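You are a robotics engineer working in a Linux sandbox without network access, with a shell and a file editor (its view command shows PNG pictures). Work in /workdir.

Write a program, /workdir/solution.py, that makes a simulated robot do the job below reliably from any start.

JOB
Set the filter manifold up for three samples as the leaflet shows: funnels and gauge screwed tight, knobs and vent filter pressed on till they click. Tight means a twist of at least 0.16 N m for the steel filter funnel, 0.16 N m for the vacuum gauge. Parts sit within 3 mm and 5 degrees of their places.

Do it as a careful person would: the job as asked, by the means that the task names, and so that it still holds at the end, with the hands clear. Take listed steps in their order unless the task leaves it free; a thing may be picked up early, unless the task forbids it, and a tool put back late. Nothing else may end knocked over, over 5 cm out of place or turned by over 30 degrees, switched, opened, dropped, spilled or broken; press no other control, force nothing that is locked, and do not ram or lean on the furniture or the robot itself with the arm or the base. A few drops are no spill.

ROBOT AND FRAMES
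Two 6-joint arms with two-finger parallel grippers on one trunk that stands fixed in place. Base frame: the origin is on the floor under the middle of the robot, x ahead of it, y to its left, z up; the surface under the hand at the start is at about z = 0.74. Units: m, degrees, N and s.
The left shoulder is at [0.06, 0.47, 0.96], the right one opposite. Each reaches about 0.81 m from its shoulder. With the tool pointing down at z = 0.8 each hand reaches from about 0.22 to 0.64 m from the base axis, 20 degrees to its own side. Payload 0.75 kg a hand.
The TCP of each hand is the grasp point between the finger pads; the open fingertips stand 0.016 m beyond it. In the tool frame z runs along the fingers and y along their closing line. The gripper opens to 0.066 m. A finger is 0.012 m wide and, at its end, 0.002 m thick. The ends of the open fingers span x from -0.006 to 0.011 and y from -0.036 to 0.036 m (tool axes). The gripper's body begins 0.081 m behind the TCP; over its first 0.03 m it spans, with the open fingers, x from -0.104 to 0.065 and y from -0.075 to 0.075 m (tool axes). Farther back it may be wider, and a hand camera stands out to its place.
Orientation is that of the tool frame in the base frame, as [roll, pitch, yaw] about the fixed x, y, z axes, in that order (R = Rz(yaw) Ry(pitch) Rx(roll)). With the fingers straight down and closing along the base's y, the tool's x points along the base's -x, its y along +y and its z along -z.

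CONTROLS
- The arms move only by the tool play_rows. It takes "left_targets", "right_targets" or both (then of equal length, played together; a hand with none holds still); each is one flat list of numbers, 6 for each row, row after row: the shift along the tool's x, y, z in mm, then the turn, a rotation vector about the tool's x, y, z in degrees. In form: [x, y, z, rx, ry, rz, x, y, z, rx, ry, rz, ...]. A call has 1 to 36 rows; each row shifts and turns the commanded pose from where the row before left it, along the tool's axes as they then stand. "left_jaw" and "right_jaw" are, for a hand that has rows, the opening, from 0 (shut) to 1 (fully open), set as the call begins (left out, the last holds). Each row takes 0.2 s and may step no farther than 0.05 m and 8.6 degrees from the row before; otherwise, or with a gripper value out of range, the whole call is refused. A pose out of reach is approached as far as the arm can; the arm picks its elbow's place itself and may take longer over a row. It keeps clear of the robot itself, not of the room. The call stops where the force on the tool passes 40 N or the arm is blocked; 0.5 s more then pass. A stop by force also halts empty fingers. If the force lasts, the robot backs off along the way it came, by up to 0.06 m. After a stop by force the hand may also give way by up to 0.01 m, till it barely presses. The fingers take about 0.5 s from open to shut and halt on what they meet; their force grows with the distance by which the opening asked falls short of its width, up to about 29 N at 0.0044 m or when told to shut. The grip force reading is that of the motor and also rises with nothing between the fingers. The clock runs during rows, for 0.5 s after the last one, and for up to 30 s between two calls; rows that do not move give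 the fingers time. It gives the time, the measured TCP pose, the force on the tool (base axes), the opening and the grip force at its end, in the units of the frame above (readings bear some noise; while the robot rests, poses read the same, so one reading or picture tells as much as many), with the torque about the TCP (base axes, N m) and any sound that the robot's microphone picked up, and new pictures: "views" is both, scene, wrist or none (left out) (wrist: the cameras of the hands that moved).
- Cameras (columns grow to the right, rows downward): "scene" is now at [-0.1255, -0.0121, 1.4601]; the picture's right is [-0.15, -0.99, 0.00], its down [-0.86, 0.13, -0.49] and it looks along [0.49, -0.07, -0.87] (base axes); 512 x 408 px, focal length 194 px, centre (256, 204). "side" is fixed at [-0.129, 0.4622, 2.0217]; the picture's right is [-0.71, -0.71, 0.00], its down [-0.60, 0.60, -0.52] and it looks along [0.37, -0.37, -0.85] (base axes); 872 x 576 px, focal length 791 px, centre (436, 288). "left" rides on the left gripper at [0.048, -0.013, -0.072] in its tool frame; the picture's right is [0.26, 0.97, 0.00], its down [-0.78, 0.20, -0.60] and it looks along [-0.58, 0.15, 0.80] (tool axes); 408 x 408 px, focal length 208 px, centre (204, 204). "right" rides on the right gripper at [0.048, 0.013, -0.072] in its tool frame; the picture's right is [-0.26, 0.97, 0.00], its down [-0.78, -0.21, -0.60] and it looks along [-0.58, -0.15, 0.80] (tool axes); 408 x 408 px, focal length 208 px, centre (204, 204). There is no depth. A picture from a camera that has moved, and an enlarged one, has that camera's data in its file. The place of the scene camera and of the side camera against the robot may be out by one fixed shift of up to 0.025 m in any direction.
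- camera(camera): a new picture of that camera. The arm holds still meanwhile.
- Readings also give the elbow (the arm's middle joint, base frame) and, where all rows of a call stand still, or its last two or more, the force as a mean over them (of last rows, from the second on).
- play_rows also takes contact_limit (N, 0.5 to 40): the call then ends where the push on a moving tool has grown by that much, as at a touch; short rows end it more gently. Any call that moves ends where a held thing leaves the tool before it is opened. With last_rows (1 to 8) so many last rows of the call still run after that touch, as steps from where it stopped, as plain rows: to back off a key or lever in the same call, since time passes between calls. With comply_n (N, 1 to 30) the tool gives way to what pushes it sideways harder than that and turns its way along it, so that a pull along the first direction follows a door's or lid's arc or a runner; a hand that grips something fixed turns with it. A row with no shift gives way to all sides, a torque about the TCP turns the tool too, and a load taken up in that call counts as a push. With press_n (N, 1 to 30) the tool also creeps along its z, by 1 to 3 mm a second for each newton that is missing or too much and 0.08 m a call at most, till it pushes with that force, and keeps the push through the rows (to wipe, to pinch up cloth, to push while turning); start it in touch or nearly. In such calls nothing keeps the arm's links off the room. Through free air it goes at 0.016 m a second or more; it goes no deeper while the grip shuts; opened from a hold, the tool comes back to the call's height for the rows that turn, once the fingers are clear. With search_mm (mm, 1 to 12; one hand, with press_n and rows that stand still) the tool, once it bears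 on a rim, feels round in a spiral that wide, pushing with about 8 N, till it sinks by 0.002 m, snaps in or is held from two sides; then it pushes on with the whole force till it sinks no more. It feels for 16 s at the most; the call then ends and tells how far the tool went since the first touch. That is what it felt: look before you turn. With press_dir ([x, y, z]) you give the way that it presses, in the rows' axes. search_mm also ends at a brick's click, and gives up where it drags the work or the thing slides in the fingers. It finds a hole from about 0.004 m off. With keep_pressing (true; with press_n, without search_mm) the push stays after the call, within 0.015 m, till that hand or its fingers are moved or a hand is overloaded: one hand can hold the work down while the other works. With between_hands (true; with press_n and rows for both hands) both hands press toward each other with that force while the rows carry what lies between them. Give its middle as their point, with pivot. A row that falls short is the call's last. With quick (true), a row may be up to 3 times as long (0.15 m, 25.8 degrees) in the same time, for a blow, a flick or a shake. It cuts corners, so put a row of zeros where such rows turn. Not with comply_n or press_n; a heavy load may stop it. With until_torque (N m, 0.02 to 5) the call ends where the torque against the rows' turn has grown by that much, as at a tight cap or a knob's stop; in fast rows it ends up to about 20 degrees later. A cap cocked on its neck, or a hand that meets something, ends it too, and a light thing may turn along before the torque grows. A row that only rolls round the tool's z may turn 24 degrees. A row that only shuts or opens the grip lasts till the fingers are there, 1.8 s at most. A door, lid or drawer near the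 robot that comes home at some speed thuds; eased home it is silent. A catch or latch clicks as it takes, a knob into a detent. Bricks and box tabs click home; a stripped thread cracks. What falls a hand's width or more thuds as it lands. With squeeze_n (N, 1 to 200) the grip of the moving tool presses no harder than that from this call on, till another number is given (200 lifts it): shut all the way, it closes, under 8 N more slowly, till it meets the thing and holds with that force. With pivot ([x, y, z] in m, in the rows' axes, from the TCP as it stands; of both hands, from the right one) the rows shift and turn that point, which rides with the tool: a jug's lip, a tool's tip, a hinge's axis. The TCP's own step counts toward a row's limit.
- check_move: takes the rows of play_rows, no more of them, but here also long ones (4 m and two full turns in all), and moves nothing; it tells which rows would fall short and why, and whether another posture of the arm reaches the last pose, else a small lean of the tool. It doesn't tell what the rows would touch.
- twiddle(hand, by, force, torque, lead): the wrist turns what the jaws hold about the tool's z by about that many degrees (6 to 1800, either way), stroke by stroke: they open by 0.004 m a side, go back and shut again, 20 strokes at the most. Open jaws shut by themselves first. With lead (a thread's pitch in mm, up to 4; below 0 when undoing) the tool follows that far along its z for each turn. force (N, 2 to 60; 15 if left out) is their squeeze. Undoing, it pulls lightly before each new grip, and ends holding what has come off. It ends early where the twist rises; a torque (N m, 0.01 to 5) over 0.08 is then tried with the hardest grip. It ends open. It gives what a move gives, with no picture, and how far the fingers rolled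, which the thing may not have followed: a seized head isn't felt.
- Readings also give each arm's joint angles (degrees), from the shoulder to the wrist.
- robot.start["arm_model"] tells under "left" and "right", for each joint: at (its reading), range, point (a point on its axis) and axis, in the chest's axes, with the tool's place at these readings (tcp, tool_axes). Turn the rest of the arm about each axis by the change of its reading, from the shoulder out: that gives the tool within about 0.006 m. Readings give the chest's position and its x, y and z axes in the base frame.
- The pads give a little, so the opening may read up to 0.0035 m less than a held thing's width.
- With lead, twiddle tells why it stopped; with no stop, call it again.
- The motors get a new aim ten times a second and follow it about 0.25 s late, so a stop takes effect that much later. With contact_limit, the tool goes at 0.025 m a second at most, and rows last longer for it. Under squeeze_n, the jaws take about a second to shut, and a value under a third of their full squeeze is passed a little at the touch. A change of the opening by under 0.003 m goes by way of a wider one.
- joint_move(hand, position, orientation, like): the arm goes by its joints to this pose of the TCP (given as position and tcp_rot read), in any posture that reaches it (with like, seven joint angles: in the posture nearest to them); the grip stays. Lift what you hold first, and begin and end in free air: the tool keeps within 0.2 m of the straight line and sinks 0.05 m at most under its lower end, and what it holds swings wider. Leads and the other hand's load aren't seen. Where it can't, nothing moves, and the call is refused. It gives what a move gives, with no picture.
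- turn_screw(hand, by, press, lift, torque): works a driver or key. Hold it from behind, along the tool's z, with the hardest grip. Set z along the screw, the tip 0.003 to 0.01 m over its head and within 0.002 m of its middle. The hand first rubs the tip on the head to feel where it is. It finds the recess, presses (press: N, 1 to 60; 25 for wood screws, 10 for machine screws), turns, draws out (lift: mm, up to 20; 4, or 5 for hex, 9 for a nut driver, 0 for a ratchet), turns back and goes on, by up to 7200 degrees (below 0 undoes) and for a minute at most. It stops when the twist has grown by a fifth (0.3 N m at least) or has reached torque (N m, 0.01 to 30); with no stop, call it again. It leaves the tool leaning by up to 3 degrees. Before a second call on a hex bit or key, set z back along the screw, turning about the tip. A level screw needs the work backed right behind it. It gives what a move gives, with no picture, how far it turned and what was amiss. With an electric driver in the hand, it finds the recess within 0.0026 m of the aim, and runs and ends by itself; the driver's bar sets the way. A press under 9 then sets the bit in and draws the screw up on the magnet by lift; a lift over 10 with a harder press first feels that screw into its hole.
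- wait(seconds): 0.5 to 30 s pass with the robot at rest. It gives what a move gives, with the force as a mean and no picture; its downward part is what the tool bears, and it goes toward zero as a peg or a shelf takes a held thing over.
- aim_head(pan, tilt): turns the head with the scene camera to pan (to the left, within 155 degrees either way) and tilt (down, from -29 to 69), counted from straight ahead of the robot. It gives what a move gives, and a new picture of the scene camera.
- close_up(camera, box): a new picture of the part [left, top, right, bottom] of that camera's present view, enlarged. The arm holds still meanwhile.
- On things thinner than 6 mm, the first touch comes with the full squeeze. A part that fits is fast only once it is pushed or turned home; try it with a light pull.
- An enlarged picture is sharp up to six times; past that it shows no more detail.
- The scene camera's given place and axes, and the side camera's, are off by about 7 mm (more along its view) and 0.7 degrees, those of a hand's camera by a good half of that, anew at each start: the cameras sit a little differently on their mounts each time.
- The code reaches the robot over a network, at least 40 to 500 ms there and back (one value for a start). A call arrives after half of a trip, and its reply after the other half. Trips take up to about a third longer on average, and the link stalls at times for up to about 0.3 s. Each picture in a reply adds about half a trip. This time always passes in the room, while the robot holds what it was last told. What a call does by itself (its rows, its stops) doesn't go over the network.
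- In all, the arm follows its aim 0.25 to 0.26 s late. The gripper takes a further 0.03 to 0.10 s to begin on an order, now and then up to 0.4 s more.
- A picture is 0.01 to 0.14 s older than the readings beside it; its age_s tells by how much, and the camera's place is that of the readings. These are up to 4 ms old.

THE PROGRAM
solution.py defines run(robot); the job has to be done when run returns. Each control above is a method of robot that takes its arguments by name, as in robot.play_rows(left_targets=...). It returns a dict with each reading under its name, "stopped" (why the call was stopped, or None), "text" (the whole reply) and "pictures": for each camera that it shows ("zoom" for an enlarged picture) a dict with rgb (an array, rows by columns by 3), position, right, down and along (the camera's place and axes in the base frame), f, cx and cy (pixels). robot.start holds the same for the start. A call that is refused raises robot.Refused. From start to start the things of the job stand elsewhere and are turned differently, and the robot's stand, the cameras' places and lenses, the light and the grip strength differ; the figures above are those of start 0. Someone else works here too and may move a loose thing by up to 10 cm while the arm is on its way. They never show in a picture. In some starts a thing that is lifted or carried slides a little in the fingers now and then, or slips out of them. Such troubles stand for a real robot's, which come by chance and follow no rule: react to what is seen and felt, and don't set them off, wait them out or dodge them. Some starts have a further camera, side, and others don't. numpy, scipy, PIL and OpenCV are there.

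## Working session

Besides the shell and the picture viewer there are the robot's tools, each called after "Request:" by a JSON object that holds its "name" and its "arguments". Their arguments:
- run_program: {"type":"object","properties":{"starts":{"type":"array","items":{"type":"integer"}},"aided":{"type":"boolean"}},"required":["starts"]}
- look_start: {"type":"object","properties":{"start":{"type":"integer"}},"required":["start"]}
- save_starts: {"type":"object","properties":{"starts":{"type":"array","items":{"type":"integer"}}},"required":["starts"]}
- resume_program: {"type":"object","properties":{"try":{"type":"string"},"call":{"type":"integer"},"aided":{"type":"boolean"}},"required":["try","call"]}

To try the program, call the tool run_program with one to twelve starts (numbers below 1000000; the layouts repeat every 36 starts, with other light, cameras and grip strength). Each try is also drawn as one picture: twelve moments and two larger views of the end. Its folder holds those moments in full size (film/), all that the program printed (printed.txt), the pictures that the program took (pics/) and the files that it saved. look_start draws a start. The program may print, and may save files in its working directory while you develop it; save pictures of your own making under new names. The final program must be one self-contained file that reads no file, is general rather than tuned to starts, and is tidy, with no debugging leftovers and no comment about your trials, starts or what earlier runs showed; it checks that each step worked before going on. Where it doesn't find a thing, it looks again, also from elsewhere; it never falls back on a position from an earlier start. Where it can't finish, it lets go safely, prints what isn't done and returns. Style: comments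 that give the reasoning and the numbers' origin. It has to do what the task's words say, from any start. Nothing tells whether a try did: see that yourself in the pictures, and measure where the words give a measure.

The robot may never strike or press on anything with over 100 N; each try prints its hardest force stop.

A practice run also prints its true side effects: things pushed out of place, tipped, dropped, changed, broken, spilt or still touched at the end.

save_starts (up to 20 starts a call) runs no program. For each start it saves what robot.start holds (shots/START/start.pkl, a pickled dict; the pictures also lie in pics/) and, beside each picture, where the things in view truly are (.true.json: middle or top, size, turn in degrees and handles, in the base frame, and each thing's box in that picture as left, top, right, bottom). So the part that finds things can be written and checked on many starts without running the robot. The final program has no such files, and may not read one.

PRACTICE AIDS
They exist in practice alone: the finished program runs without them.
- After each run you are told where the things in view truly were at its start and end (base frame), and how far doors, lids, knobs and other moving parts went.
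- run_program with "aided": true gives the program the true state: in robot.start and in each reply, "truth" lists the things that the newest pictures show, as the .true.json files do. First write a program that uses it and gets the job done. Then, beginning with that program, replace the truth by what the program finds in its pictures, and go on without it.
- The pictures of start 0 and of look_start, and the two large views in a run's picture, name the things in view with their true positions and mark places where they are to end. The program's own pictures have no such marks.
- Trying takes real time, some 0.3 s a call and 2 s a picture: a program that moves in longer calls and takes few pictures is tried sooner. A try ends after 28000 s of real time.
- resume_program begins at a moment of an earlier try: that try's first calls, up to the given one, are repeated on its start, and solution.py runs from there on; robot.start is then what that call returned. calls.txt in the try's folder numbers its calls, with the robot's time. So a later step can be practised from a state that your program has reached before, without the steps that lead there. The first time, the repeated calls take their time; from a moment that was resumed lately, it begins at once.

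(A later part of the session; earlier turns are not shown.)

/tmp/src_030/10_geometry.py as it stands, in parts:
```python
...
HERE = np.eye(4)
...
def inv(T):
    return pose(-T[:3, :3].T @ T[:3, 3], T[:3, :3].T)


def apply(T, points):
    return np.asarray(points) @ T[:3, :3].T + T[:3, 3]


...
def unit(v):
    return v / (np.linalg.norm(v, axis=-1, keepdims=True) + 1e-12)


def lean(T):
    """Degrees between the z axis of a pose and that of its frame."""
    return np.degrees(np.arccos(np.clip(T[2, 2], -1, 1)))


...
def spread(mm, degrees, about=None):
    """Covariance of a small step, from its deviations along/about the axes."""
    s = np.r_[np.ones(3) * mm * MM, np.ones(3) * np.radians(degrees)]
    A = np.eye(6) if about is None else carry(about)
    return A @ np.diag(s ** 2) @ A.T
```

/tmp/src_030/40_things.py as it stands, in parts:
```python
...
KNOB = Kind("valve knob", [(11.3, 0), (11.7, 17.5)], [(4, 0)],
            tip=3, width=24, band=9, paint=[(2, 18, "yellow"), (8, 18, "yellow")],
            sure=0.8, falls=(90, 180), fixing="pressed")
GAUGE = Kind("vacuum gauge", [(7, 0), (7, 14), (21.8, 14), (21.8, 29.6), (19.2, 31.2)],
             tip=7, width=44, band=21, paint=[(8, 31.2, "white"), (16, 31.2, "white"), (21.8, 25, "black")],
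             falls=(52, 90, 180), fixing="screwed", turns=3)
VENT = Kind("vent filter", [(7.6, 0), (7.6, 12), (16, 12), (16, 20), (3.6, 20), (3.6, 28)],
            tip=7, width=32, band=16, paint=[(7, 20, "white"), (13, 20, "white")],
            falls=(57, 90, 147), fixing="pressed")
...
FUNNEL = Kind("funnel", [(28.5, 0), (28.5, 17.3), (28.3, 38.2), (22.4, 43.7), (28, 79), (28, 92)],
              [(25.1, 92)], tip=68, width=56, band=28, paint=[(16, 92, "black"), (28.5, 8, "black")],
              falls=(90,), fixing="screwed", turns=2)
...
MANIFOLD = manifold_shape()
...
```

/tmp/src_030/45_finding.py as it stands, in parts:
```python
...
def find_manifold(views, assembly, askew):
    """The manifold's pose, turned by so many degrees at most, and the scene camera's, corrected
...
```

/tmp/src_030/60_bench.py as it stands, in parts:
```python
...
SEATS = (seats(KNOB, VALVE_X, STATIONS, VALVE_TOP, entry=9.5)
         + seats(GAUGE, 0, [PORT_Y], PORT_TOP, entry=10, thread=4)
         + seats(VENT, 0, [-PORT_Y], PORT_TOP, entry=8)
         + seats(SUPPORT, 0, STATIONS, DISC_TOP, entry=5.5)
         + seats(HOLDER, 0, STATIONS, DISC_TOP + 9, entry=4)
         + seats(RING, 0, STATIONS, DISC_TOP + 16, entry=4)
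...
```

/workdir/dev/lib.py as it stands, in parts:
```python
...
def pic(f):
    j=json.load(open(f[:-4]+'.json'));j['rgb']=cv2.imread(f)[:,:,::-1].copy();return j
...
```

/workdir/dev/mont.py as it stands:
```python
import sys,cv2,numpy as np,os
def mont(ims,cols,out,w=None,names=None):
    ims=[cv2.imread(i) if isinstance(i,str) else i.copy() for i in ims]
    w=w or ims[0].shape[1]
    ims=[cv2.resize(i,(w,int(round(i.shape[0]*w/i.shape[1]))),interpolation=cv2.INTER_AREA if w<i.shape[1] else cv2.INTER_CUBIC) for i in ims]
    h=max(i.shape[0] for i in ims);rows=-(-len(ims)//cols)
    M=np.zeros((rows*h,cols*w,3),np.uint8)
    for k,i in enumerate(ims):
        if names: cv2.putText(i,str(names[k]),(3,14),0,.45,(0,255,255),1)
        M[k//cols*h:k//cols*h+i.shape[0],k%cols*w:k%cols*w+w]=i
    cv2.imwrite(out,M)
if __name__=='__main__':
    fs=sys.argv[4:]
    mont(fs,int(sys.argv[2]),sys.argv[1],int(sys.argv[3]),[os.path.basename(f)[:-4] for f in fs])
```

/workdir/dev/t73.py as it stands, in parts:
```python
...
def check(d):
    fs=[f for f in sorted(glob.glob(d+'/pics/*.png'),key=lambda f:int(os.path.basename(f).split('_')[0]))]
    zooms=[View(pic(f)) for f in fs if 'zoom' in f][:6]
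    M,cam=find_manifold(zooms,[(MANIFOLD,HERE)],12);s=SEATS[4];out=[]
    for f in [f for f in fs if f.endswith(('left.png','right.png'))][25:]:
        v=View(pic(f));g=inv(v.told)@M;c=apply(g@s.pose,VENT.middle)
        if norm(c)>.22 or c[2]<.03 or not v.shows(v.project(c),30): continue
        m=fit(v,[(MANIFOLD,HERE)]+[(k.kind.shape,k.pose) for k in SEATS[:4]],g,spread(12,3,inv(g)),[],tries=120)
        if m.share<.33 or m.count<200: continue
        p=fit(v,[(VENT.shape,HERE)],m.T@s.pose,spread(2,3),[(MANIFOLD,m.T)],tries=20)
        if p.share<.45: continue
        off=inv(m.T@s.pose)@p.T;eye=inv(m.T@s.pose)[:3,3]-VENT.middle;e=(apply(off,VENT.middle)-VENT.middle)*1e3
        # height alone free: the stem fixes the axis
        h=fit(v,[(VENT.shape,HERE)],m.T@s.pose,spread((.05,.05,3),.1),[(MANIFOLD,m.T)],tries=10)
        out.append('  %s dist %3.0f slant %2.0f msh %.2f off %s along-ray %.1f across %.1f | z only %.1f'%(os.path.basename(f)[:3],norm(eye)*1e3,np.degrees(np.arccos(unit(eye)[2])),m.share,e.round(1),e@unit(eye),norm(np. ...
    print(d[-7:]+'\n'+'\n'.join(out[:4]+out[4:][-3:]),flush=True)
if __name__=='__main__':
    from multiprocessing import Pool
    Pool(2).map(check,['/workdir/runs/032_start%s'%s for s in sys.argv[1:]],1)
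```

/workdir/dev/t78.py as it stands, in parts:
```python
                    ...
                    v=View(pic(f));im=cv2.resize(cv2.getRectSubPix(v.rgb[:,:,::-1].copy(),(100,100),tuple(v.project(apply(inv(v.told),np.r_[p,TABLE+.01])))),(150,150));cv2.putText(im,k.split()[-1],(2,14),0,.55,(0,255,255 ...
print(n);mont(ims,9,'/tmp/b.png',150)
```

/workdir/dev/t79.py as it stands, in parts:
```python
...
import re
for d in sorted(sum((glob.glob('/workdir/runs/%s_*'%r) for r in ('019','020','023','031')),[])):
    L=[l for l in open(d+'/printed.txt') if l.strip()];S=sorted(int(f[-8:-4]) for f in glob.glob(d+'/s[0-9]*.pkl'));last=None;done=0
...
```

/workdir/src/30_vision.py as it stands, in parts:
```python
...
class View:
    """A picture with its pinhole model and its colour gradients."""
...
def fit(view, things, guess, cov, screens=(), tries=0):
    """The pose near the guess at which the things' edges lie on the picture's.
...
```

Request:
{"name": "run_program", "arguments": {"starts": [1032,1033,1034,1035,1036,1037,1038,1039,1040,1041,1042,1043]}}

```text
start 1032: the program ran to its end; ended at 1337 s after 555 calls; force stops 0; side effects: none; picture: runs/034_start1032/film.png
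truly, at the start (base frame, m): steel filter support middle [0.309, -0.126, 0.746], turned 88.0 degrees; green membrane holder middle [0.38, 0.082, 0.745], turned 27.0 degrees; red seal ring middle [0.698, -0.497, 0.745], turned 118.0 degrees; funnel lid middle [0.479, -0.483, 0.753], turned 29.0 degrees; steel filter support middle [0.283, -0.044, 0.746], turned 58.0 degrees; green membrane holder middle [0.583, -0.005, 0.745], turned 56.0 degrees; red seal ring middle [0.422, -0.609, 0.745], turned -42.0 degrees; funnel lid middle [0.582, -0.327, 0.753], turned -105.0 degrees; steel filter support middle [0.347, 0.229, 0.746], turned 133.0 degrees; green membrane holder middle [0.512, 0.306, 0.745], turned -21.0 degrees; red seal ring middle [0.337, -0.559, 0.745], turned 159.0 degrees; funnel lid middle [0.623, -0.713, 0.753], turned -140.0 degrees; steel filter funnel middle [0.514, 0.199, 0.786], turned -4.0 degrees; yellow valve knob middle [0.301, -0.338, 0.749], turned -34.0 degrees; steel filter funnel middle [0.482, 0.106, 0.786], turned -147.0 degrees; yellow valve knob middle [0.325, -0.404, 0.749], turned 79.0 degrees
truly, at the end (base frame, m): steel filter support middle [0.435, -0.2, 0.813], turned 73.0 degrees; green membrane holder middle [0.435, -0.105, 0.821], turned 28.0 degrees; red seal ring middle [0.435, -0.295, 0.828], turned 178.0 degrees; funnel lid middle [0.435, -0.104, 0.897], turned 44.0 degrees; steel filter support middle [0.435, -0.105, 0.813], turned 28.0 degrees; green membrane holder middle [0.435, -0.295, 0.821], turned 42.0 degrees; red seal ring middle [0.435, -0.104, 0.828], turned 48.0 degrees; funnel lid middle [0.436, -0.2, 0.897], turned -15.0 degrees; steel filter support middle [0.436, -0.295, 0.813], turned -137.0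 degrees; green membrane holder middle [0.435, -0.199, 0.821], turned -111.0 degrees; red seal ring middle [0.435, -0.2, 0.828], turned 174.0 degrees; funnel lid middle [0.435, -0.294, 0.897], turned -126.0 degrees; steel filter funnel middle [0.435, -0.2, 0.844], turned -19.0 degrees; yellow valve knob middle [0.379, -0.105, 0.789], turned 132.0 degrees; steel filter funnel middle [0.435, -0.295, 0.844], turned -148.0 degrees; yellow valve knob middle [0.379, -0.2, 0.789], turned 64.0 degrees
The manifold is set up for three samples.

start 1033: the program ran to its end; ended at 1492 s after 579 calls; force stops 0; side effects: none; picture: runs/034_start1033/film.png
truly, at the start (base frame, m): steel filter support middle [0.278, -0.164, 0.746], turned 79.0 degrees; green membrane holder middle [0.292, 0.042, 0.745], turned -48.0 degrees; red seal ring middle [0.346, -0.523, 0.745], turned 10.0 degrees; funnel lid middle [0.306, -0.42, 0.753], turned -155.0 degrees; steel filter support middle [0.566, 0.039, 0.746], turned 109.0 degrees; green membrane holder middle [0.369, 0.268, 0.745], turned -52.0 degrees; red seal ring middle [0.257, -0.324, 0.745], turned 141.0 degrees; funnel lid middle [0.478, -0.594, 0.753], turned -131.0 degrees; steel filter support middle [0.243, 0.253, 0.746], turned 97.0 degrees; green membrane holder middle [0.369, 0.175, 0.745], turned -17.0 degrees; red seal ring middle [0.299, -0.246, 0.745], turned -13.0 degrees; funnel lid middle [0.277, -0.61, 0.753], turned -21.0 degrees; steel filter funnel middle [0.664, 0.294, 0.786], turned -132.0 degrees; yellow valve knob middle [0.289, -0.536, 0.749], turned 65.0 degrees; steel filter funnel middle [0.472, 0.174, 0.786], turned 121.0 degrees; yellow valve knob middle [0.668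, -0.416, 0.749], turned 10.0 degrees
truly, at the end (base frame, m): steel filter support middle [0.435, -0.005, 0.813], turned 19.0 degrees; green membrane holder middle [0.435, -0.099, 0.821], turned -154.0 degrees; red seal ring middle [0.435, -0.1, 0.828], turned 24.0 degrees; funnel lid middle [0.435, -0.195, 0.897], turned -171.0 degrees; steel filter support middle [0.435, -0.195, 0.813], turned 90.0 degrees; green membrane holder middle [0.435, -0.005, 0.821], turned -98.0 degrees; red seal ring middle [0.436, -0.194, 0.828], turned -129.0 degrees; funnel lid middle [0.435, -0.005, 0.897], turned -87.0 degrees; steel filter support middle [0.435, -0.1, 0.813], turned -174.0 degrees; green membrane holder middle [0.436, -0.195, 0.821], turned -17.0 degrees; red seal ring middle [0.435, -0.005, 0.828], turned 1.0 degrees; funnel lid middle [0.435, -0.1, 0.897], turned 8.0 degrees; steel filter funnel middle [0.435, -0.195, 0.844], turned -161.0 degrees; yellow valve knob middle [0.379, -0.1, 0.789], turned -161.0 degrees; steel filter funnel middle [0.435, -0.1, 0.844], turned 75.0 degrees; yellow valve knob middle [0.379, -0.195, 0.789], turned -6.0 degrees
Setback: the valve knob is not where it was.
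The manifold is set up for three samples.

start 1034: the program ran to its end; ended at 1385 s after 592 calls; force stops 0; side effects: none; picture: runs/034_start1034/film.png
truly, at the start (base frame, m): steel filter support middle [0.372, -0.185, 0.746], turned -173.0 degrees; green membrane holder middle [0.55, 0.109, 0.745], turned 64.0 degrees; red seal ring middle [0.333, -0.714, 0.745], turned 51.0 degrees; funnel lid middle [0.606, -0.271, 0.753], turned 84.0 degrees; steel filter support middle [0.342, 0.081, 0.746], turned -67.0 degrees; green membrane holder middle [0.624, 0.327, 0.745], turned 168.0 degrees; red seal ring middle [0.357, -0.491, 0.745], turned 138.0 degrees; funnel lid middle [0.449, -0.738, 0.753], turned -21.0 degrees; steel filter support middle [0.317, 0.18, 0.746], turned 102.0 degrees; green membrane holder middle [0.412, 0.33, 0.745], turned -86.0 degrees; red seal ring middle [0.539, -0.491, 0.745], turned 29.0 degrees; funnel lid middle [0.63, -0.641, 0.753], turned -26.0 degrees; steel filter funnel middle [0.348, -0.072, 0.786], turned 105.0 degrees; yellow valve knob middle [0.652, -0.481, 0.749], turned -99.0 degrees; steel filter funnel middle [0.629, -0.041, 0.786], turned -7.0 degrees; yellow valve knob middle [0.331, -0.287, 0.749], turned 99.0 degrees
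truly, at the end (base frame, m): steel filter support middle [0.485, -0.105, 0.813], turned -84.0 degrees; green membrane holder middle [0.486, -0.294, 0.821], turned 65.0 degrees; red seal ring middle [0.485, -0.2, 0.828], turned 96.0 degrees; funnel lid middle [0.485, -0.2, 0.897], turned -20.0 degrees; steel filter support middle [0.485, -0.2, 0.813], turned -142.0 degrees; green membrane holder middle [0.485, -0.105, 0.821], turned 109.0 degrees; red seal ring middle [0.485, -0.105, 0.828], turned -162.0 degrees; funnel lid middle [0.485, -0.105, 0.897], turned -5.0 degrees; steel filter support middle [0.486, -0.295, 0.813], turned 102.0 degrees; green membrane holder middle [0.485, -0.2, 0.821], turned 170.0 degrees; red seal ring middle [0.486, -0.294, 0.828], turned 134.0 degrees; funnel lid middle [0.486, -0.295, 0.897], turned -11.0 degrees; steel filter funnel middle [0.485, -0.105, 0.844], turned 46.0 degrees; yellow valve knob middle [0.429, -0.295, 0.789], turned -102.0 degrees; steel filter funnel middle [0.485, -0.295, 0.844], turned 83.0 degrees; yellow valve knob middle [0.429, -0.105, 0.789], turned -111.0 degrees
Setback: the valve knob is not where it was.
The manifold is set up for three samples.

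start 1035: the program ran to its end; ended at 1376 s after 600 calls; force stops 0; side effects: none; picture: runs/034_start1035/film.png
truly, at the start (base frame, m): steel filter support middle [0.333, 0.029, 0.746], turned 105.0 degrees; green membrane holder middle [0.466, 0.344, 0.745], turned -87.0 degrees; red seal ring middle [0.674, -0.636, 0.745], turned -10.0 degrees; funnel lid middle [0.763, -0.453, 0.753], turned -178.0 degrees; steel filter support middle [0.364, -0.198, 0.746], turned -77.0 degrees; green membrane holder middle [0.719, 0.207, 0.745], turned -171.0 degrees; red seal ring middle [0.471, -0.58, 0.745], turned 67.0 degrees; funnel lid middle [0.304, -0.418, 0.753], turned -32.0 degrees; steel filter support middle [0.496, 0.183, 0.746], turned -4.0 degrees; green membrane holder middle [0.383, 0.344, 0.745], turned -155.0 degrees; red seal ring middle [0.49, -0.722, 0.745], turned -61.0 degrees; funnel lid middle [0.624, -0.348, 0.753], turned -35.0 degrees; steel filter funnel middle [0.488, 0.071, 0.786], turned -128.0 degrees; yellow valve knob middle [0.393, -0.578, 0.749], turned -64.0 degrees; steel filter funnel middle [0.404, 0.194, 0.786], turned 115.0 degrees; yellow valve knob middle [0.348, -0.347, 0.749], turned -132.0 degrees
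truly, at the end (base frame, m): steel filter support middle [0.485, -0.105, 0.813], turned 105.0 degrees; green membrane holder middle [0.484, -0.105, 0.821], turned -131.0 degrees; red seal ring middle [0.486, -0.295, 0.828], turned 66.0 degrees; funnel lid middle [0.485, -0.295, 0.897], turned -43.0 degrees; steel filter support middle [0.485, -0.2, 0.813], turned -77.0 degrees; green membrane holder middle [0.485, -0.294, 0.821], turned 129.0 degrees; red seal ring middle [0.483, -0.106, 0.828], turned 142.0 degrees; funnel lid middle [0.485, -0.105, 0.897], turned -62.0 degrees; steel filter support middle [0.485, -0.295, 0.813], turned 71.0 degrees; green membrane holder middle [0.484, -0.2, 0.821], turned 100.0 degrees; red seal ring middle [0.484, -0.2, 0.828], turned -31.0 degrees; funnel lid middle [0.485, -0.2, 0.897], turned -95.0 degrees; steel filter funnel middle [0.484, -0.2, 0.844], turned -158.0 degrees; yellow valve knob middle [0.428, -0.105, 0.789], turned -48.0 degrees; steel filter funnel middle [0.484, -0.105, 0.844], turned 25.0 degrees; yellow valve knob middle [0.429, -0.295, 0.789], turned -162.0 degrees
The manifold is set up for three samples.

start 1036: the program ran to its end; ended at 1391 s after 549 calls; force stops 0; side effects: none; picture: runs/034_start1036/film.png
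truly, at the start (base frame, m): steel filter support middle [0.248, 0.025, 0.746], turned 120.0 degrees; green membrane holder middle [0.404, 0.39, 0.745], turned 50.0 degrees; red seal ring middle [0.26, -0.172, 0.745], turned -72.0 degrees; funnel lid middle [0.52, -0.38, 0.753], turned -68.0 degrees; steel filter support middle [0.428, 0.109, 0.746], turned -100.0 degrees; green membrane holder middle [0.305, 0.149, 0.745], turned -53.0 degrees; red seal ring middle [0.305, -0.574, 0.745], turned 23.0 degrees; funnel lid middle [0.29, -0.443, 0.753], turned 150.0 degrees; steel filter support middle [0.307, 0.226, 0.746], turned -14.0 degrees; green membrane holder middle [0.518, 0.144, 0.745], turned -19.0 degrees; red seal ring middle [0.416, -0.416, 0.745], turned 80.0 degrees; funnel lid middle [0.518, -0.703, 0.753], turned -128.0 degrees; steel filter funnel middle [0.621, 0.186, 0.786], turned -43.0 degrees; yellow valve knob middle [0.554, -0.291, 0.749], turned 15.0 degrees; steel filter funnel middle [0.288, 0.336, 0.786], turned -77.0 degrees; yellow valve knob middle [0.202, -0.285, 0.749], turned -155.0 degrees
truly, at the end (base frame, m): steel filter support middle [0.385, -0.149, 0.813], turned -45.0 degrees; green membrane holder middle [0.385, -0.055, 0.821], turned -11.0 degrees; red seal ring middle [0.385, -0.245, 0.828], turned 48.0 degrees; funnel lid middle [0.385, -0.244, 0.897], turned -143.0 degrees; steel filter support middle [0.385, -0.054, 0.813], turned -70.0 degrees; green membrane holder middle [0.384, -0.15, 0.821], turned -128.0 degrees; red seal ring middle [0.385, -0.055, 0.828], turned 99.0 degrees; funnel lid middle [0.385, -0.15, 0.897], turned 135.0 degrees; steel filter support middle [0.385, -0.244, 0.813], turned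 151.0 degrees; green membrane holder middle [0.385, -0.245, 0.821], turned 116.0 degrees; red seal ring middle [0.385, -0.15, 0.828], turned 140.0 degrees; funnel lid middle [0.385, -0.054, 0.897], turned -97.0 degrees; steel filter funnel middle [0.385, -0.245, 0.844], turned -42.0 degrees; yellow valve knob middle [0.329, -0.245, 0.789], turned -76.0 degrees; steel filter funnel middle [0.385, -0.15, 0.844], turned -153.0 degrees; yellow valve knob middle [0.329, -0.15, 0.789], turned 40.0 degrees
The manifold is set up for three samples.

start 1037: the program ran to its end; ended at 1268 s after 551 calls; force stops 0; side effects: none; picture: runs/034_start1037/film.png
truly, at the start (base frame, m): steel filter support middle [0.367, 0.035, 0.746], turned -78.0 degrees; green membrane holder middle [0.269, -0.176, 0.745], turned 70.0 degrees; red seal ring middle [0.473, -0.544, 0.745], turned 76.0 degrees; funnel lid middle [0.243, -0.311, 0.753], turned -11.0 degrees; steel filter support middle [0.331, 0.206, 0.746], turned -167.0 degrees; green membrane holder middle [0.308, 0.13, 0.745], turned -84.0 degrees; red seal ring middle [0.513, -0.628, 0.745], turned 92.0 degrees; funnel lid middle [0.348, -0.616, 0.753], turned -4.0 degrees; steel filter support middle [0.501, 0.209, 0.746], turned -169.0 degrees; green membrane holder middle [0.234, 0.098, 0.745], turned 80.0 degrees; red seal ring middle [0.213, -0.72, 0.745], turned -117.0 degrees; funnel lid middle [0.255, -0.58, 0.753], turned 101.0 degrees; steel filter funnel middle [0.512, -0.228, 0.786], turned 32.0 degrees; yellow valve knob middle [0.213, -0.468, 0.749], turned 55.0 degrees; steel filter funnel middle [0.388, 0.317, 0.786], turned 175.0 degrees; yellow valve knob middle [0.366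, -0.51, 0.749], turned 33.0 degrees
truly, at the end (base frame, m): steel filter support middle [0.385, -0.155, 0.813], turned -137.0 degrees; green membrane holder middle [0.386, -0.154, 0.821], turned 130.0 degrees; red seal ring middle [0.386, -0.345, 0.828], turned -179.0 degrees; funnel lid middle [0.385, -0.345, 0.897], turned 169.0 degrees; steel filter support middle [0.386, -0.345, 0.813], turned 134.0 degrees; green membrane holder middle [0.386, -0.345, 0.821], turned -159.0 degrees; red seal ring middle [0.386, -0.155, 0.828], turned 166.0 degrees; funnel lid middle [0.385, -0.155, 0.897], turned 26.0 degrees; steel filter support middle [0.385, -0.25, 0.813], turned 41.0 degrees; green membrane holder middle [0.386, -0.25, 0.821], turned -84.0 degrees; red seal ring middle [0.386, -0.249, 0.828], turned -56.0 degrees; funnel lid middle [0.386, -0.25, 0.897], turned 147.0 degrees; steel filter funnel middle [0.385, -0.155, 0.844], turned -118.0 degrees; yellow valve knob middle [0.329, -0.25, 0.789], turned -147.0 degrees; steel filter funnel middle [0.385, -0.25, 0.844], turned 129.0 degrees; yellow valve knob middle [0.329, -0.155, 0.789], turned -28.0 degrees
The manifold is set up for three samples.

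start 1038: the program ran to its end; ended at 1272 s after 529 calls; force stops 0; side effects: none; picture: runs/034_start1038/film.png
truly, at the start (base frame, m): steel filter support middle [0.562, 0.001, 0.746], turned -74.0 degrees; green membrane holder middle [0.24, -0.068, 0.745], turned -28.0 degrees; red seal ring middle [0.522, -0.518, 0.745], turned 61.0 degrees; funnel lid middle [0.538, -0.289, 0.753], turned 103.0 degrees; steel filter support middle [0.268, 0.148, 0.746], turned -36.0 degrees; green membrane holder middle [0.242, -0.271, 0.745], turned -143.0 degrees; red seal ring middle [0.386, -0.812, 0.745], turned -80.0 degrees; funnel lid middle [0.528, -0.405, 0.753], turned 134.0 degrees; steel filter support middle [0.522, 0.125, 0.746], turned 84.0 degrees; green membrane holder middle [0.287, 0.227, 0.745], turned -115.0 degrees; red seal ring middle [0.309, -0.743, 0.745], turned 132.0 degrees; funnel lid middle [0.335, -0.617, 0.753], turned -24.0 degrees; steel filter funnel middle [0.356, 0.066, 0.786], turned 45.0 degrees; yellow valve knob middle [0.421, -0.556, 0.749], turned 55.0 degrees; steel filter funnel middle [0.403, 0.162, 0.786], turned -127.0 degrees; yellow valve knob middle [0.223, -0.458, 0.749], turned -18.0 degrees
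truly, at the end (base frame, m): steel filter support middle [0.385, -0.345, 0.813], turned 107.0 degrees; green membrane holder middle [0.385, -0.155, 0.821], turned -132.0 degrees; red seal ring middle [0.385, -0.344, 0.828], turned 165.0 degrees; funnel lid middle [0.384, -0.345, 0.897], turned -48.0 degrees; steel filter support middle [0.385, -0.154, 0.813], turned -81.0 degrees; green membrane holder middle [0.384, -0.251, 0.821], turned 65.0 degrees; red seal ring middle [0.384, -0.155, 0.828], turned 14.0 degrees; funnel lid middle [0.385, -0.25, 0.897], turned 44.0 degrees; steel filter support middle [0.384, -0.25, 0.813], turned -141.0 degrees; green membrane holder middle [0.385, -0.345, 0.821], turned 5.0 degrees; red seal ring middle [0.384, -0.251, 0.828], turned 177.0 degrees; funnel lid middle [0.384, -0.155, 0.897], turned 6.0 degrees; steel filter funnel middle [0.385, -0.155, 0.844], turned -19.0 degrees; yellow valve knob middle [0.329, -0.155, 0.789], turned -110.0 degrees; steel filter funnel middle [0.385, -0.25, 0.844], turned -154.0 degrees; yellow valve knob middle [0.329, -0.345, 0.789], turned 161.0 degrees
The manifold is set up for three samples.

start 1039: the program ran to its end; ended at 1896 s after 717 calls; force stops 0; side effects: none; picture: runs/034_start1039/film.png
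truly, at the start (base frame, m): steel filter support middle [0.44, 0.088, 0.746], turned 164.0 degrees; green membrane holder middle [0.568, -0.146, 0.745], turned -178.0 degrees; red seal ring middle [0.609, -0.64, 0.745], turned -176.0 degrees; funnel lid middle [0.561, -0.359, 0.753], turned -107.0 degrees; steel filter support middle [0.29, -0.093, 0.746], turned -24.0 degrees; green membrane holder middle [0.331, 0.069, 0.745], turned 3.0 degrees; red seal ring middle [0.298, -0.388, 0.745], turned -112.0 degrees; funnel lid middle [0.511, -0.554, 0.753], turned -35.0 degrees; steel filter support middle [0.378, 0.305, 0.746], turned -34.0 degrees; green membrane holder middle [0.462, 0.3, 0.745], turned -58.0 degrees; red seal ring middle [0.369, -0.521, 0.745], turned 78.0 degrees; funnel lid middle [0.252, -0.616, 0.753], turned 163.0 degrees; steel filter funnel middle [0.486, 0.22, 0.786], turned 96.0 degrees; yellow valve knob middle [0.401, -0.676, 0.749], turned 96.0 degrees; steel filter funnel middle [0.602, 0.118, 0.786], turned 83.0 degrees; yellow valve knob middle [0.248, -0.278, 0.749], turned -72.0 degrees
truly, at the end (base frame, m): steel filter support middle [0.435, -0.295, 0.813], turned 44.0 degrees; green membrane holder middle [0.435, -0.199, 0.821], turned -13.0 degrees; red seal ring middle [0.436, -0.104, 0.828], turned -102.0 degrees; funnel lid middle [0.436, -0.295, 0.897], turned 28.0 degrees; steel filter support middle [0.435, -0.104, 0.813], turned 21.0 degrees; green membrane holder middle [0.436, -0.104, 0.821], turned 34.0 degrees; red seal ring middle [0.435, -0.295, 0.828], turned 9.0 degrees; funnel lid middle [0.435, -0.106, 0.897], turned -20.0 degrees; steel filter support middle [0.435, -0.199, 0.813], turned -141.0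 degrees; green membrane holder middle [0.436, -0.295, 0.821], turned -43.0 degrees; red seal ring middle [0.435, -0.2, 0.828], turned 93.0 degrees; funnel lid middle [0.435, -0.2, 0.897], turned -17.0 degrees; steel filter funnel middle [0.435, -0.105, 0.844], turned -8.0 degrees; yellow valve knob middle [0.379, -0.105, 0.789], turned 6.0 degrees; steel filter funnel middle [0.435, -0.2, 0.844], turned 68.0 degrees; yellow valve knob middle [0.379, -0.295, 0.789], turned 121.0 degrees
Setback: the right hand was stopped: stopped in row 36 (right hand): the held thing left the tool; the commanded pose is now the measured one.
Setback: the left hand was stopped: stopped in row 12 (left hand): the held thing left the tool; the commanded pose is now the measured one.
Setback: the left hand was stopped: stopped in row 17 (left hand): the held thing left the tool; the commanded pose is now the measured one.
Setback: the left hand was stopped: stopped in row 18 (left hand): the held thing left the tool; the commanded pose is now the measured one.
Setback: the right hand was stopped: stopped in row 15 (right hand): the held thing left the tool; the commanded pose is now the measured one.
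The manifold is set up for three samples.

start 1040: the program ran to its end; ended at 1455 s after 582 calls; force stops 0; side effects: none; picture: runs/034_start1040/film.png
truly, at the start (base frame, m): steel filter support middle [0.31, 0.079, 0.746], turned -78.0 degrees; green membrane holder middle [0.573, 0.285, 0.745], turned -137.0 degrees; red seal ring middle [0.59, -0.54, 0.745], turned -61.0 degrees; funnel lid middle [0.673, -0.634, 0.753], turned 133.0 degrees; steel filter support middle [0.383, 0.164, 0.746], turned -33.0 degrees; green membrane holder middle [0.36, 0.302, 0.745], turned -171.0 degrees; red seal ring middle [0.477, -0.701, 0.745], turned -50.0 degrees; funnel lid middle [0.362, -0.559, 0.753], turned 91.0 degrees; steel filter support middle [0.33, -0.159, 0.746], turned 26.0 degrees; green membrane holder middle [0.566, 0.206, 0.745], turned 50.0 degrees; red seal ring middle [0.608, -0.464, 0.745], turned 163.0 degrees; funnel lid middle [0.361, -0.457, 0.753], turned -39.0 degrees; steel filter funnel middle [0.643, -0.17, 0.786], turned 9.0 degrees; yellow valve knob middle [0.547, -0.604, 0.749], turned -129.0 degrees; steel filter funnel middle [0.483, 0.108, 0.786], turned 45.0 degrees; yellow valve knob middle [0.429, -0.629, 0.749], turned -69.0 degrees
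truly, at the end (base frame, m): steel filter support middle [0.485, -0.251, 0.813], turned -153.0 degrees; red seal ring middle [0.484, -0.251, 0.828], turned -122.0 degrees; funnel lid middle [0.485, -0.344, 0.897], turned 147.0 degrees; steel filter support middle [0.485, -0.345, 0.813], turned -123.0 degrees; green membrane holder middle [0.485, -0.155, 0.821], turned 159.0 degrees; red seal ring middle [0.485, -0.155, 0.828], turned 40.0 degrees; funnel lid middle [0.485, -0.155, 0.897], turned 105.0 degrees; steel filter support middle [0.485, -0.156, 0.813], turned 41.0 degrees; green membrane holder middle [0.485, -0.345, 0.821], turned -101.0 degrees; red seal ring middle [0.486, -0.345, 0.828], turned 118.0 degrees; funnel lid middle [0.486, -0.25, 0.897], turned -24.0 degrees; steel filter funnel middle [0.485, -0.25, 0.844], turned 23.0 degrees; yellow valve knob middle [0.429, -0.25, 0.789], turned -159.0 degrees; steel filter funnel middle [0.485, -0.155, 0.844], turned -30.0 degrees; yellow valve knob middle [0.429, -0.155, 0.789], turned 140.0 degrees; steel filter funnel middle [0.485, -0.345, 0.844], turned -95.0 degrees
Setback: the membrane holder is not where it was.
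The manifold is set up for three samples.

start 1041: the program ran to its end; ended at 1417 s after 598 calls; force stops 0; side effects: none; picture: runs/034_start1041/film.png
truly, at the start (base frame, m): steel filter support middle [0.535, 0.192, 0.746], turned -19.0 degrees; green membrane holder middle [0.332, 0.119, 0.745], turned 141.0 degrees; red seal ring middle [0.369, -0.558, 0.745], turned 85.0 degrees; funnel lid middle [0.468, -0.555, 0.753], turned 107.0 degrees; steel filter support middle [0.565, -0.007, 0.746], turned 19.0 degrees; green membrane holder middle [0.448, 0.079, 0.745], turned 35.0 degrees; red seal ring middle [0.555, -0.684, 0.745], turned -101.0 degrees; funnel lid middle [0.416, -0.744, 0.753], turned 41.0 degrees; steel filter support middle [0.318, 0.276, 0.746], turned -60.0 degrees; green membrane holder middle [0.273, -0.005, 0.745], turned 136.0 degrees; red seal ring middle [0.27, -0.702, 0.745], turned 149.0 degrees; funnel lid middle [0.272, -0.554, 0.753], turned -171.0 degrees; steel filter funnel middle [0.647, 0.249, 0.786], turned -106.0 degrees; yellow valve knob middle [0.596, -0.466, 0.749], turned 115.0 degrees; steel filter funnel middle [0.442, 0.331, 0.786], turned -116.0 degrees; yellow valve knob middle [0.425, -0.66, 0.749], turned -104.0 degrees
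truly, at the end (base frame, m): steel filter support middle [0.435, -0.201, 0.813], turned 10.0 degrees; green membrane holder middle [0.435, -0.2, 0.821], turned 51.0 degrees; red seal ring middle [0.436, -0.105, 0.828], turned 160.0 degrees; funnel lid middle [0.435, -0.104, 0.897], turned 122.0 degrees; steel filter support middle [0.435, -0.295, 0.813], turned -71.0 degrees; green membrane holder middle [0.435, -0.295, 0.821], turned -115.0 degrees; red seal ring middle [0.435, -0.2, 0.828], turned -71.0 degrees; funnel lid middle [0.435, -0.2, 0.897], turned 86.0 degrees; steel filter support middle [0.435, -0.105, 0.813], turned 44.0 degrees; green membrane holder middle [0.436, -0.105, 0.821], turned 149.0 degrees; red seal ring middle [0.435, -0.295, 0.828], turned -91.0 degrees; funnel lid middle [0.435, -0.295, 0.897], turned -172.0 degrees; steel filter funnel middle [0.435, -0.2, 0.844], turned -166.0 degrees; yellow valve knob middle [0.379, -0.295, 0.789], turned -155.0 degrees; steel filter funnel middle [0.435, -0.105, 0.844], turned 137.0 degrees; yellow valve knob middle [0.379, -0.2, 0.789], turned -29.0 degrees
Setback: the filter support is not where it was.
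The manifold is set up for three samples.

start 1042: the program ran to its end; ended at 1474 s after 578 calls; force stops 0; side effects: none; picture: runs/034_start1042/film.png
truly, at the start (base frame, m): steel filter support middle [0.551, 0.106, 0.746], turned 114.0 degrees; green membrane holder middle [0.433, 0.037, 0.745], turned 89.0 degrees; red seal ring middle [0.459, -0.561, 0.745], turned 173.0 degrees; funnel lid middle [0.607, -0.324, 0.753], turned 172.0 degrees; steel filter support middle [0.465, 0.231, 0.746], turned -91.0 degrees; green membrane holder middle [0.36, -0.277, 0.745], turned -1.0 degrees; red seal ring middle [0.591, -0.58, 0.745], turned -111.0 degrees; funnel lid middle [0.357, -0.378, 0.753], turned 109.0 degrees; steel filter support middle [0.343, 0.265, 0.746], turned 13.0 degrees; green membrane holder middle [0.611, 0.004, 0.745], turned 167.0 degrees; red seal ring middle [0.399, -0.704, 0.745], turned -17.0 degrees; funnel lid middle [0.413, -0.816, 0.753], turned 129.0 degrees; steel filter funnel middle [0.608, -0.164, 0.786], turned 144.0 degrees; yellow valve knob middle [0.402, -0.635, 0.749], turned -139.0 degrees; steel filter funnel middle [0.458, 0.152, 0.786], turned 171.0 degrees; yellow valve knob middle [0.298, -0.21, 0.749], turned 133.0 degrees
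truly, at the end (base frame, m): steel filter support middle [0.485, -0.345, 0.813], turned 23.0 degrees; green membrane holder middle [0.485, -0.25, 0.821], turned 43.0 degrees; red seal ring middle [0.485, -0.154, 0.828], turned -107.0 degrees; funnel lid middle [0.485, -0.346, 0.897], turned 51.0 degrees; steel filter support middle [0.485, -0.25, 0.813], turned -122.0 degrees; green membrane holder middle [0.485, -0.155, 0.821], turned 59.0 degrees; red seal ring middle [0.485, -0.25, 0.828], turned -97.0 degrees; funnel lid middle [0.486, -0.25, 0.897], turned 49.0 degrees; steel filter support middle [0.485, -0.155, 0.813], turned -35.0 degrees; green membrane holder middle [0.485, -0.345, 0.821], turned 77.0 degrees; red seal ring middle [0.485, -0.344, 0.828], turned 102.0 degrees; funnel lid middle [0.485, -0.155, 0.897], turned -172.0 degrees; steel filter funnel middle [0.485, -0.25, 0.844], turned 148.0 degrees; yellow valve knob middle [0.429, -0.345, 0.789], turned -64.0 degrees; steel filter funnel middle [0.485, -0.155, 0.844], turned 82.0 degrees; yellow valve knob middle [0.429, -0.155, 0.789], turned 87.0 degrees
The manifold is set up for three samples.

start 1043: the program ran to its end; ended at 1454 s after 531 calls; force stops 0; side effects: none; picture: runs/034_start1043/film.png
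truly, at the start (base frame, m): steel filter support middle [0.31, -0.003, 0.746], turned -104.0 degrees; green membrane holder middle [0.498, 0.099, 0.745], turned 39.0 degrees; red seal ring middle [0.336, -0.468, 0.745], turned 173.0 degrees; funnel lid middle [0.569, -0.326, 0.753], turned -177.0 degrees; steel filter support middle [0.344, 0.092, 0.746], turned 126.0 degrees; green membrane holder middle [0.566, -0.094, 0.745], turned 23.0 degrees; red seal ring middle [0.319, -0.25, 0.745], turned -106.0 degrees; funnel lid middle [0.456, -0.652, 0.753], turned 73.0 degrees; steel filter support middle [0.523, 0.29, 0.746], turned 88.0 degrees; green membrane holder middle [0.354, 0.172, 0.745], turned -103.0 degrees; red seal ring middle [0.642, -0.491, 0.745], turned 72.0 degrees; funnel lid middle [0.359, -0.715, 0.753], turned -140.0 degrees; steel filter funnel middle [0.286, -0.117, 0.786], turned -50.0 degrees; yellow valve knob middle [0.61, -0.646, 0.749], turned -179.0 degrees; steel filter funnel middle [0.65, 0.125, 0.786], turned -38.0 degrees; yellow valve knob middle [0.532, -0.492, 0.749], turned -7.0 degrees
truly, at the end (base frame, m): steel filter support middle [0.435, -0.105, 0.813], turned -74.0 degrees; green membrane holder middle [0.435, -0.2, 0.821], turned -5.0 degrees; red seal ring middle [0.435, -0.104, 0.828], turned -132.0 degrees; funnel lid middle [0.435, -0.295, 0.897], turned 124.0 degrees; steel filter support middle [0.435, -0.2, 0.813], turned 50.0 degrees; green membrane holder middle [0.436, -0.105, 0.821], turned 23.0 degrees; red seal ring middle [0.435, -0.2, 0.828], turned -105.0 degrees; funnel lid middle [0.435, -0.105, 0.897], turned 117.0 degrees; steel filter support middle [0.435, -0.295, 0.813], turned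 88.0 degrees; green membrane holder middle [0.436, -0.295, 0.821], turned -56.0 degrees; red seal ring middle [0.435, -0.294, 0.828], turned 147.0 degrees; funnel lid middle [0.436, -0.2, 0.897], turned -95.0 degrees; steel filter funnel middle [0.435, -0.105, 0.844], turned -107.0 degrees; yellow valve knob middle [0.379, -0.2, 0.789], turned -164.0 degrees; steel filter funnel middle [0.435, -0.295, 0.844], turned 9.0 degrees; yellow valve knob middle [0.379, -0.105, 0.789], turned 173.0 degrees
Setback: the funnel is not where it was.
The manifold is set up for three samples.
```

```bash
cd /workdir/dev && cat > t80.py <<'EOF'
from lib import *
ims=[]
for d in sorted(glob.glob('/workdir/runs/%s_*'%sys.argv[1])):
    im=cv2.imread(sorted(glob.glob(d+'/film/*.png'))[-1]);c=cv2.resize(im[110:260,170:450],None,fx=1.7,fy=1.7,interpolation=cv2.INTER_CUBIC)
    cv2.putText(c,d.split('start')[-1],(4,20),0,.7,(0,255,255),2);ims.append(c)
cv2.imwrite('/tmp/b.png',np.vstack([np.hstack(ims[i:i+3]) for i in range(0,12,3)]))
EOF
python t80.py 034; cat > t81.py <<'EOF'
# every knob, gauge, vent and funnel, from hand pictures taken after it was let go: offset across the line of sight, and height on its axis
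from lib import *
def check(d):
    fs=sorted(glob.glob(d+'/pics/*.png'),key=lambda f:int(os.path.basename(f).split('_')[0]))
    M,cam=find_manifold([View(pic(f)) for f in fs if 'zoom' in f][:6],[(MANIFOLD,HERE)],12)
    hands=[f for f in fs if f.endswith(('left.png','right.png'))][-52:]
    S=[s for s in SEATS if s.kind in(KNOB,GAUGE,VENT,FUNNEL)];R=[[] for _ in S]
    for j,f in enumerate(hands):
        v=View(pic(f));g=inv(v.told)@M;eye=inv(g)[:3,3]
        if abs(eye[0])>.1 or abs(eye[1])>.2 or eye[2]<.14: continue
        late=j>=len(hands)-14
        asm=[(MANIFOLD,HERE)]+[(s.kind.shape,s.pose) for s in S if late or s.kind is not FUNNEL]
        m=fit(v,asm,g,spread(12,3,inv(g)),[],tries=120)
        if m.share<.33 or m.count<220: continue
        for i,s in enumerate(S):
            if s.kind is FUNNEL and not late: continue
            scr=[(sh,m.T@T) for sh,T in asm if T is not s.pose];T=m.T@s.pose
            p=fit(v,[(s.kind.shape,HERE)],T,spread(2,3),scr,tries=12)
            if p.share>.5 and p.count>30:
                e=(apply(inv(T)@p.T,s.kind.middle)-s.kind.middle)*1e3;h=fit(v,[(s.kind.shape,HERE)],T,spread((.05,.05,3),.1),scr,tries=4)
                R[i].append((norm(np.cross(e,unit(inv(T)[:3,3]-s.kind.middle))),(inv(T)@h.T)[2,3]*1e3,lean(inv(T)@p.T)))
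    print(d[-4:],' | '.join('%s %s'%(s.kind.name.split()[0][:3] if s.kind is VENT else s.kind.name.split()[-1][:3],'%.1f %+.1f %.0fd'%tuple(np.median(r,0)) if r else '-') for s,r in zip(S,R)),flush=True)
if __name__=='__main__':
    from multiprocessing import Pool
    Pool(2).map(check,sorted(glob.glob('/workdir/runs/%s_*'%sys.argv[1])),1)
EOF
timeout 560 python t81.py 034
```

```text
1033 kno 0.2 -0.1 1d | kno 0.2 +0.1 1d | kno 0.1 +0.1 1d | gau 0.4 -0.1 2d | ven 0.4 +0.3 3d | fun - | fun 0.6 +0.0 1d | fun 0.4 -0.0 0d
1032 kno 0.2 -0.2 2d | kno 0.3 -0.4 3d | kno 0.3 +0.1 2d | gau 0.2 +0.1 1d | ven 0.2 -0.2 0d | fun 0.5 -0.8 1d | fun 0.3 +0.0 0d | fun 0.3 +0.0 0d
1034 kno 0.2 -0.0 1d | kno 0.2 +0.2 1d | kno 0.1 -0.3 1d | gau 0.3 +0.3 1d | ven 0.2 +0.2 1d | fun 0.7 +2.2 1d | fun 0.8 -0.2 1d | fun 0.1 +0.0 0d
1035 kno 0.2 -0.0 1d | kno 0.4 -0.2 1d | kno 0.6 -0.3 3d | gau 0.3 +0.3 1d | ven 0.7 +0.1 1d | fun 0.7 +2.9 1d | fun 0.3 +1.9 0d | fun 0.1 +0.0 0d
1036 kno 0.1 +0.1 1d | kno 0.1 -0.4 1d | kno 0.2 -0.2 2d | gau 0.3 +0.2 2d | ven 0.4 +0.1 3d | fun 0.6 -0.5 1d | fun 0.4 +0.0 1d | fun 0.4 -0.0 1d
1037 kno 0.1 +1.0 1d | kno 0.1 +0.2 1d | kno 0.1 +0.1 1d | gau 0.4 +0.2 2d | ven 0.1 +0.2 1d | fun - | fun 0.2 -0.0 0d | fun 0.3 -0.0 0d
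1039 kno 0.2 +0.4 1d | kno 0.1 +0.8 1d | kno 0.2 +0.1 1d | gau 0.3 +0.3 1d | ven 0.2 +0.0 2d | fun - | fun 0.5 +0.1 1d | fun 0.4 +0.0 0d
1038 kno 0.2 -0.0 2d | kno 0.2 -0.0 1d | kno 0.2 -0.3 2d | gau 0.3 +0.2 1d | ven 0.4 +0.2 2d | fun - | fun 0.5 +0.1 1d | fun 0.4 -0.0 1d
1040 kno 0.1 +0.0 1d | kno 0.2 +0.1 1d | kno 0.1 -0.1 2d | gau 0.4 +0.2 1d | ven 0.2 +0.1 1d | fun 0.5 +2.0 1d | fun 0.1 +0.0 0d | fun 0.1 -0.0 0d
1041 kno 0.2 +0.6 2d | kno 0.2 +0.9 2d | kno 0.2 +0.1 2d | gau 0.3 +0.2 2d | ven 0.1 +0.4 2d | fun 0.7 +2.5 0d | fun 0.4 +0.1 1d | fun 0.3 -0.0 0d
1042 kno 0.2 +0.9 1d | kno 0.3 +0.1 2d | kno 0.3 +0.2 4d | gau 0.6 +0.4 2d | ven 1.1 +0.3 8d | fun - | fun 0.3 -0.0 0d | fun 0.2 -0.0 0d
1043 kno 0.1 +0.1 1d | kno 0.1 -0.4 1d | kno 0.2 -0.4 1d | gau 0.4 +0.2 1d | ven 0.1 +0.0 2d | fun 0.5 +1.2 0d | fun 0.1 +0.1 0d | fun 0.1 -0.0 0d
```

View /tmp/b.png

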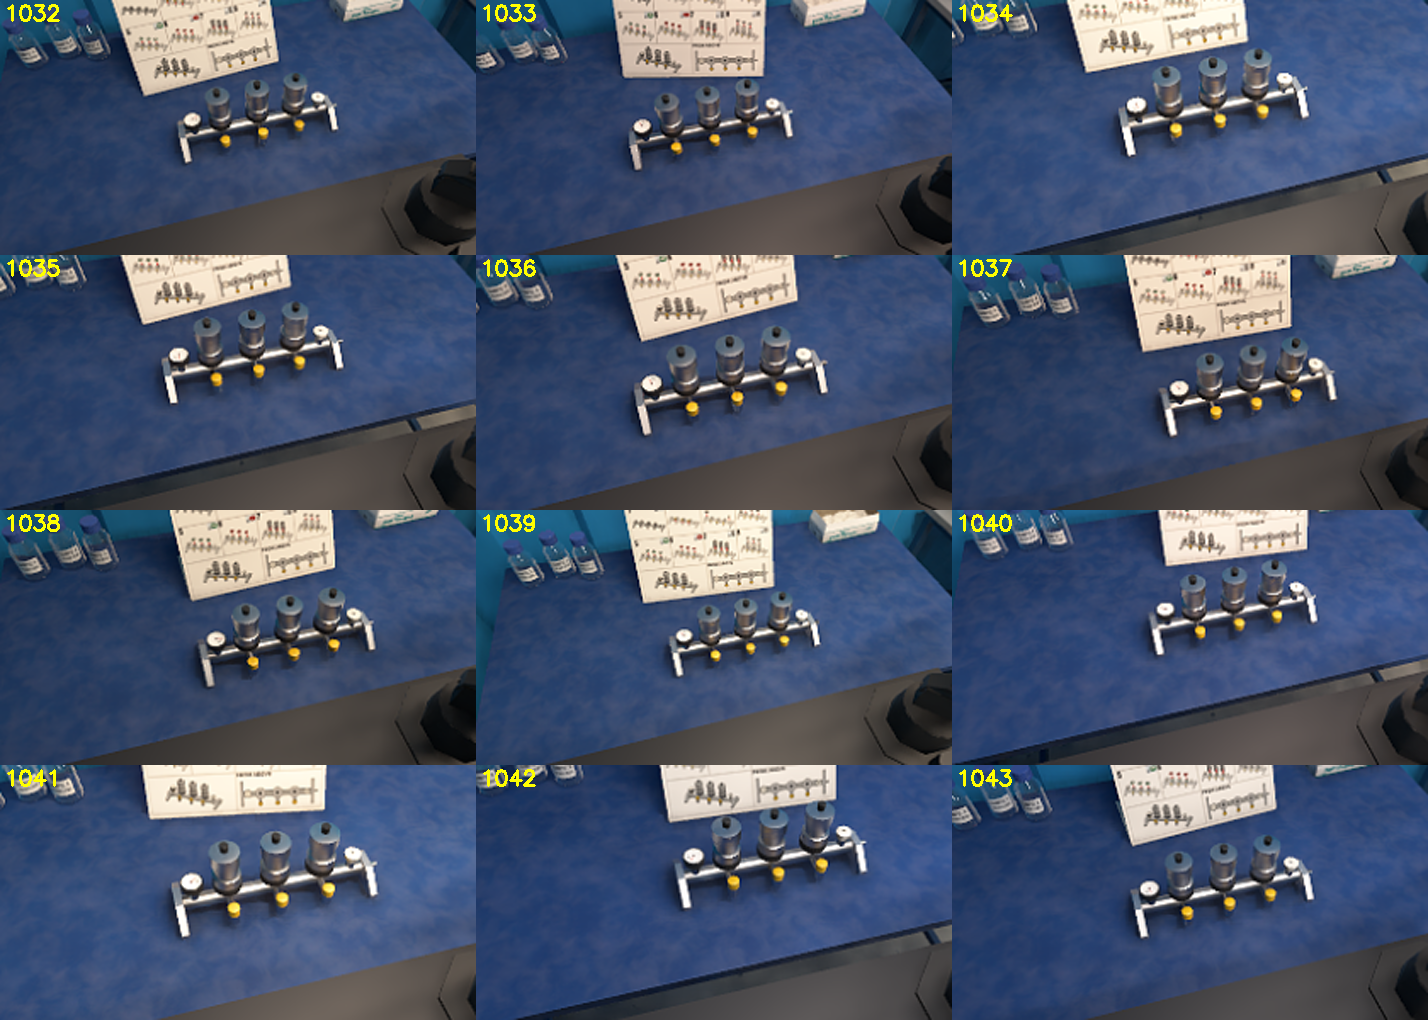

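```bash
cd /workdir/dev && sed -e "s#032_start#034_start#" -e "s#z only %.1f'#z only %.1f lean %.1f share %.2f'#" -e "s#\[2,3\]\*1e3))#[2,3]*1e3,lean(off),p.share))#" -e "s#out\[:4\]+out\[4:\]\[-3:\]#out#" -e "s#m.share<.33 or m.count<200#m.share<.27 or m.count<170#" t73.py > t82.py && python t82.py 1042 | cut -c1-150; cd ..; cmp solution.py /tmp/final_v2.py && echo v2
```

```text
art1042
  167 dist  98 slant 26 msh 0.39 off [-1.2  0.8 11.9] along-ray 10.5 across 5.6 | z only 12.4 lean 0.3 share 0.73
  177 dist 118 slant 22 msh 0.46 off [ 0.1 -0.5  1.5] along-ray 1.6 across 0.3 | z only 0.8 lean 0.8 share 0.77
  350 dist 132 slant 29 msh 0.30 off [-0.8  0.9  1.9] along-ray 2.3 across 0.1 | z only 0.4 lean 0.9 share 0.67
  358 dist 127 slant 30 msh 0.31 off [-0.5  0.6  1.5] along-ray 1.7 across 0.0 | z only 0.5 lean 0.6 share 0.70
  582 dist 203 slant 30 msh 0.37 off [0.1 0.8 1.5] along-ray 1.6 across 0.4 | z only 0.1 lean 1.5 share 0.46
v2
```

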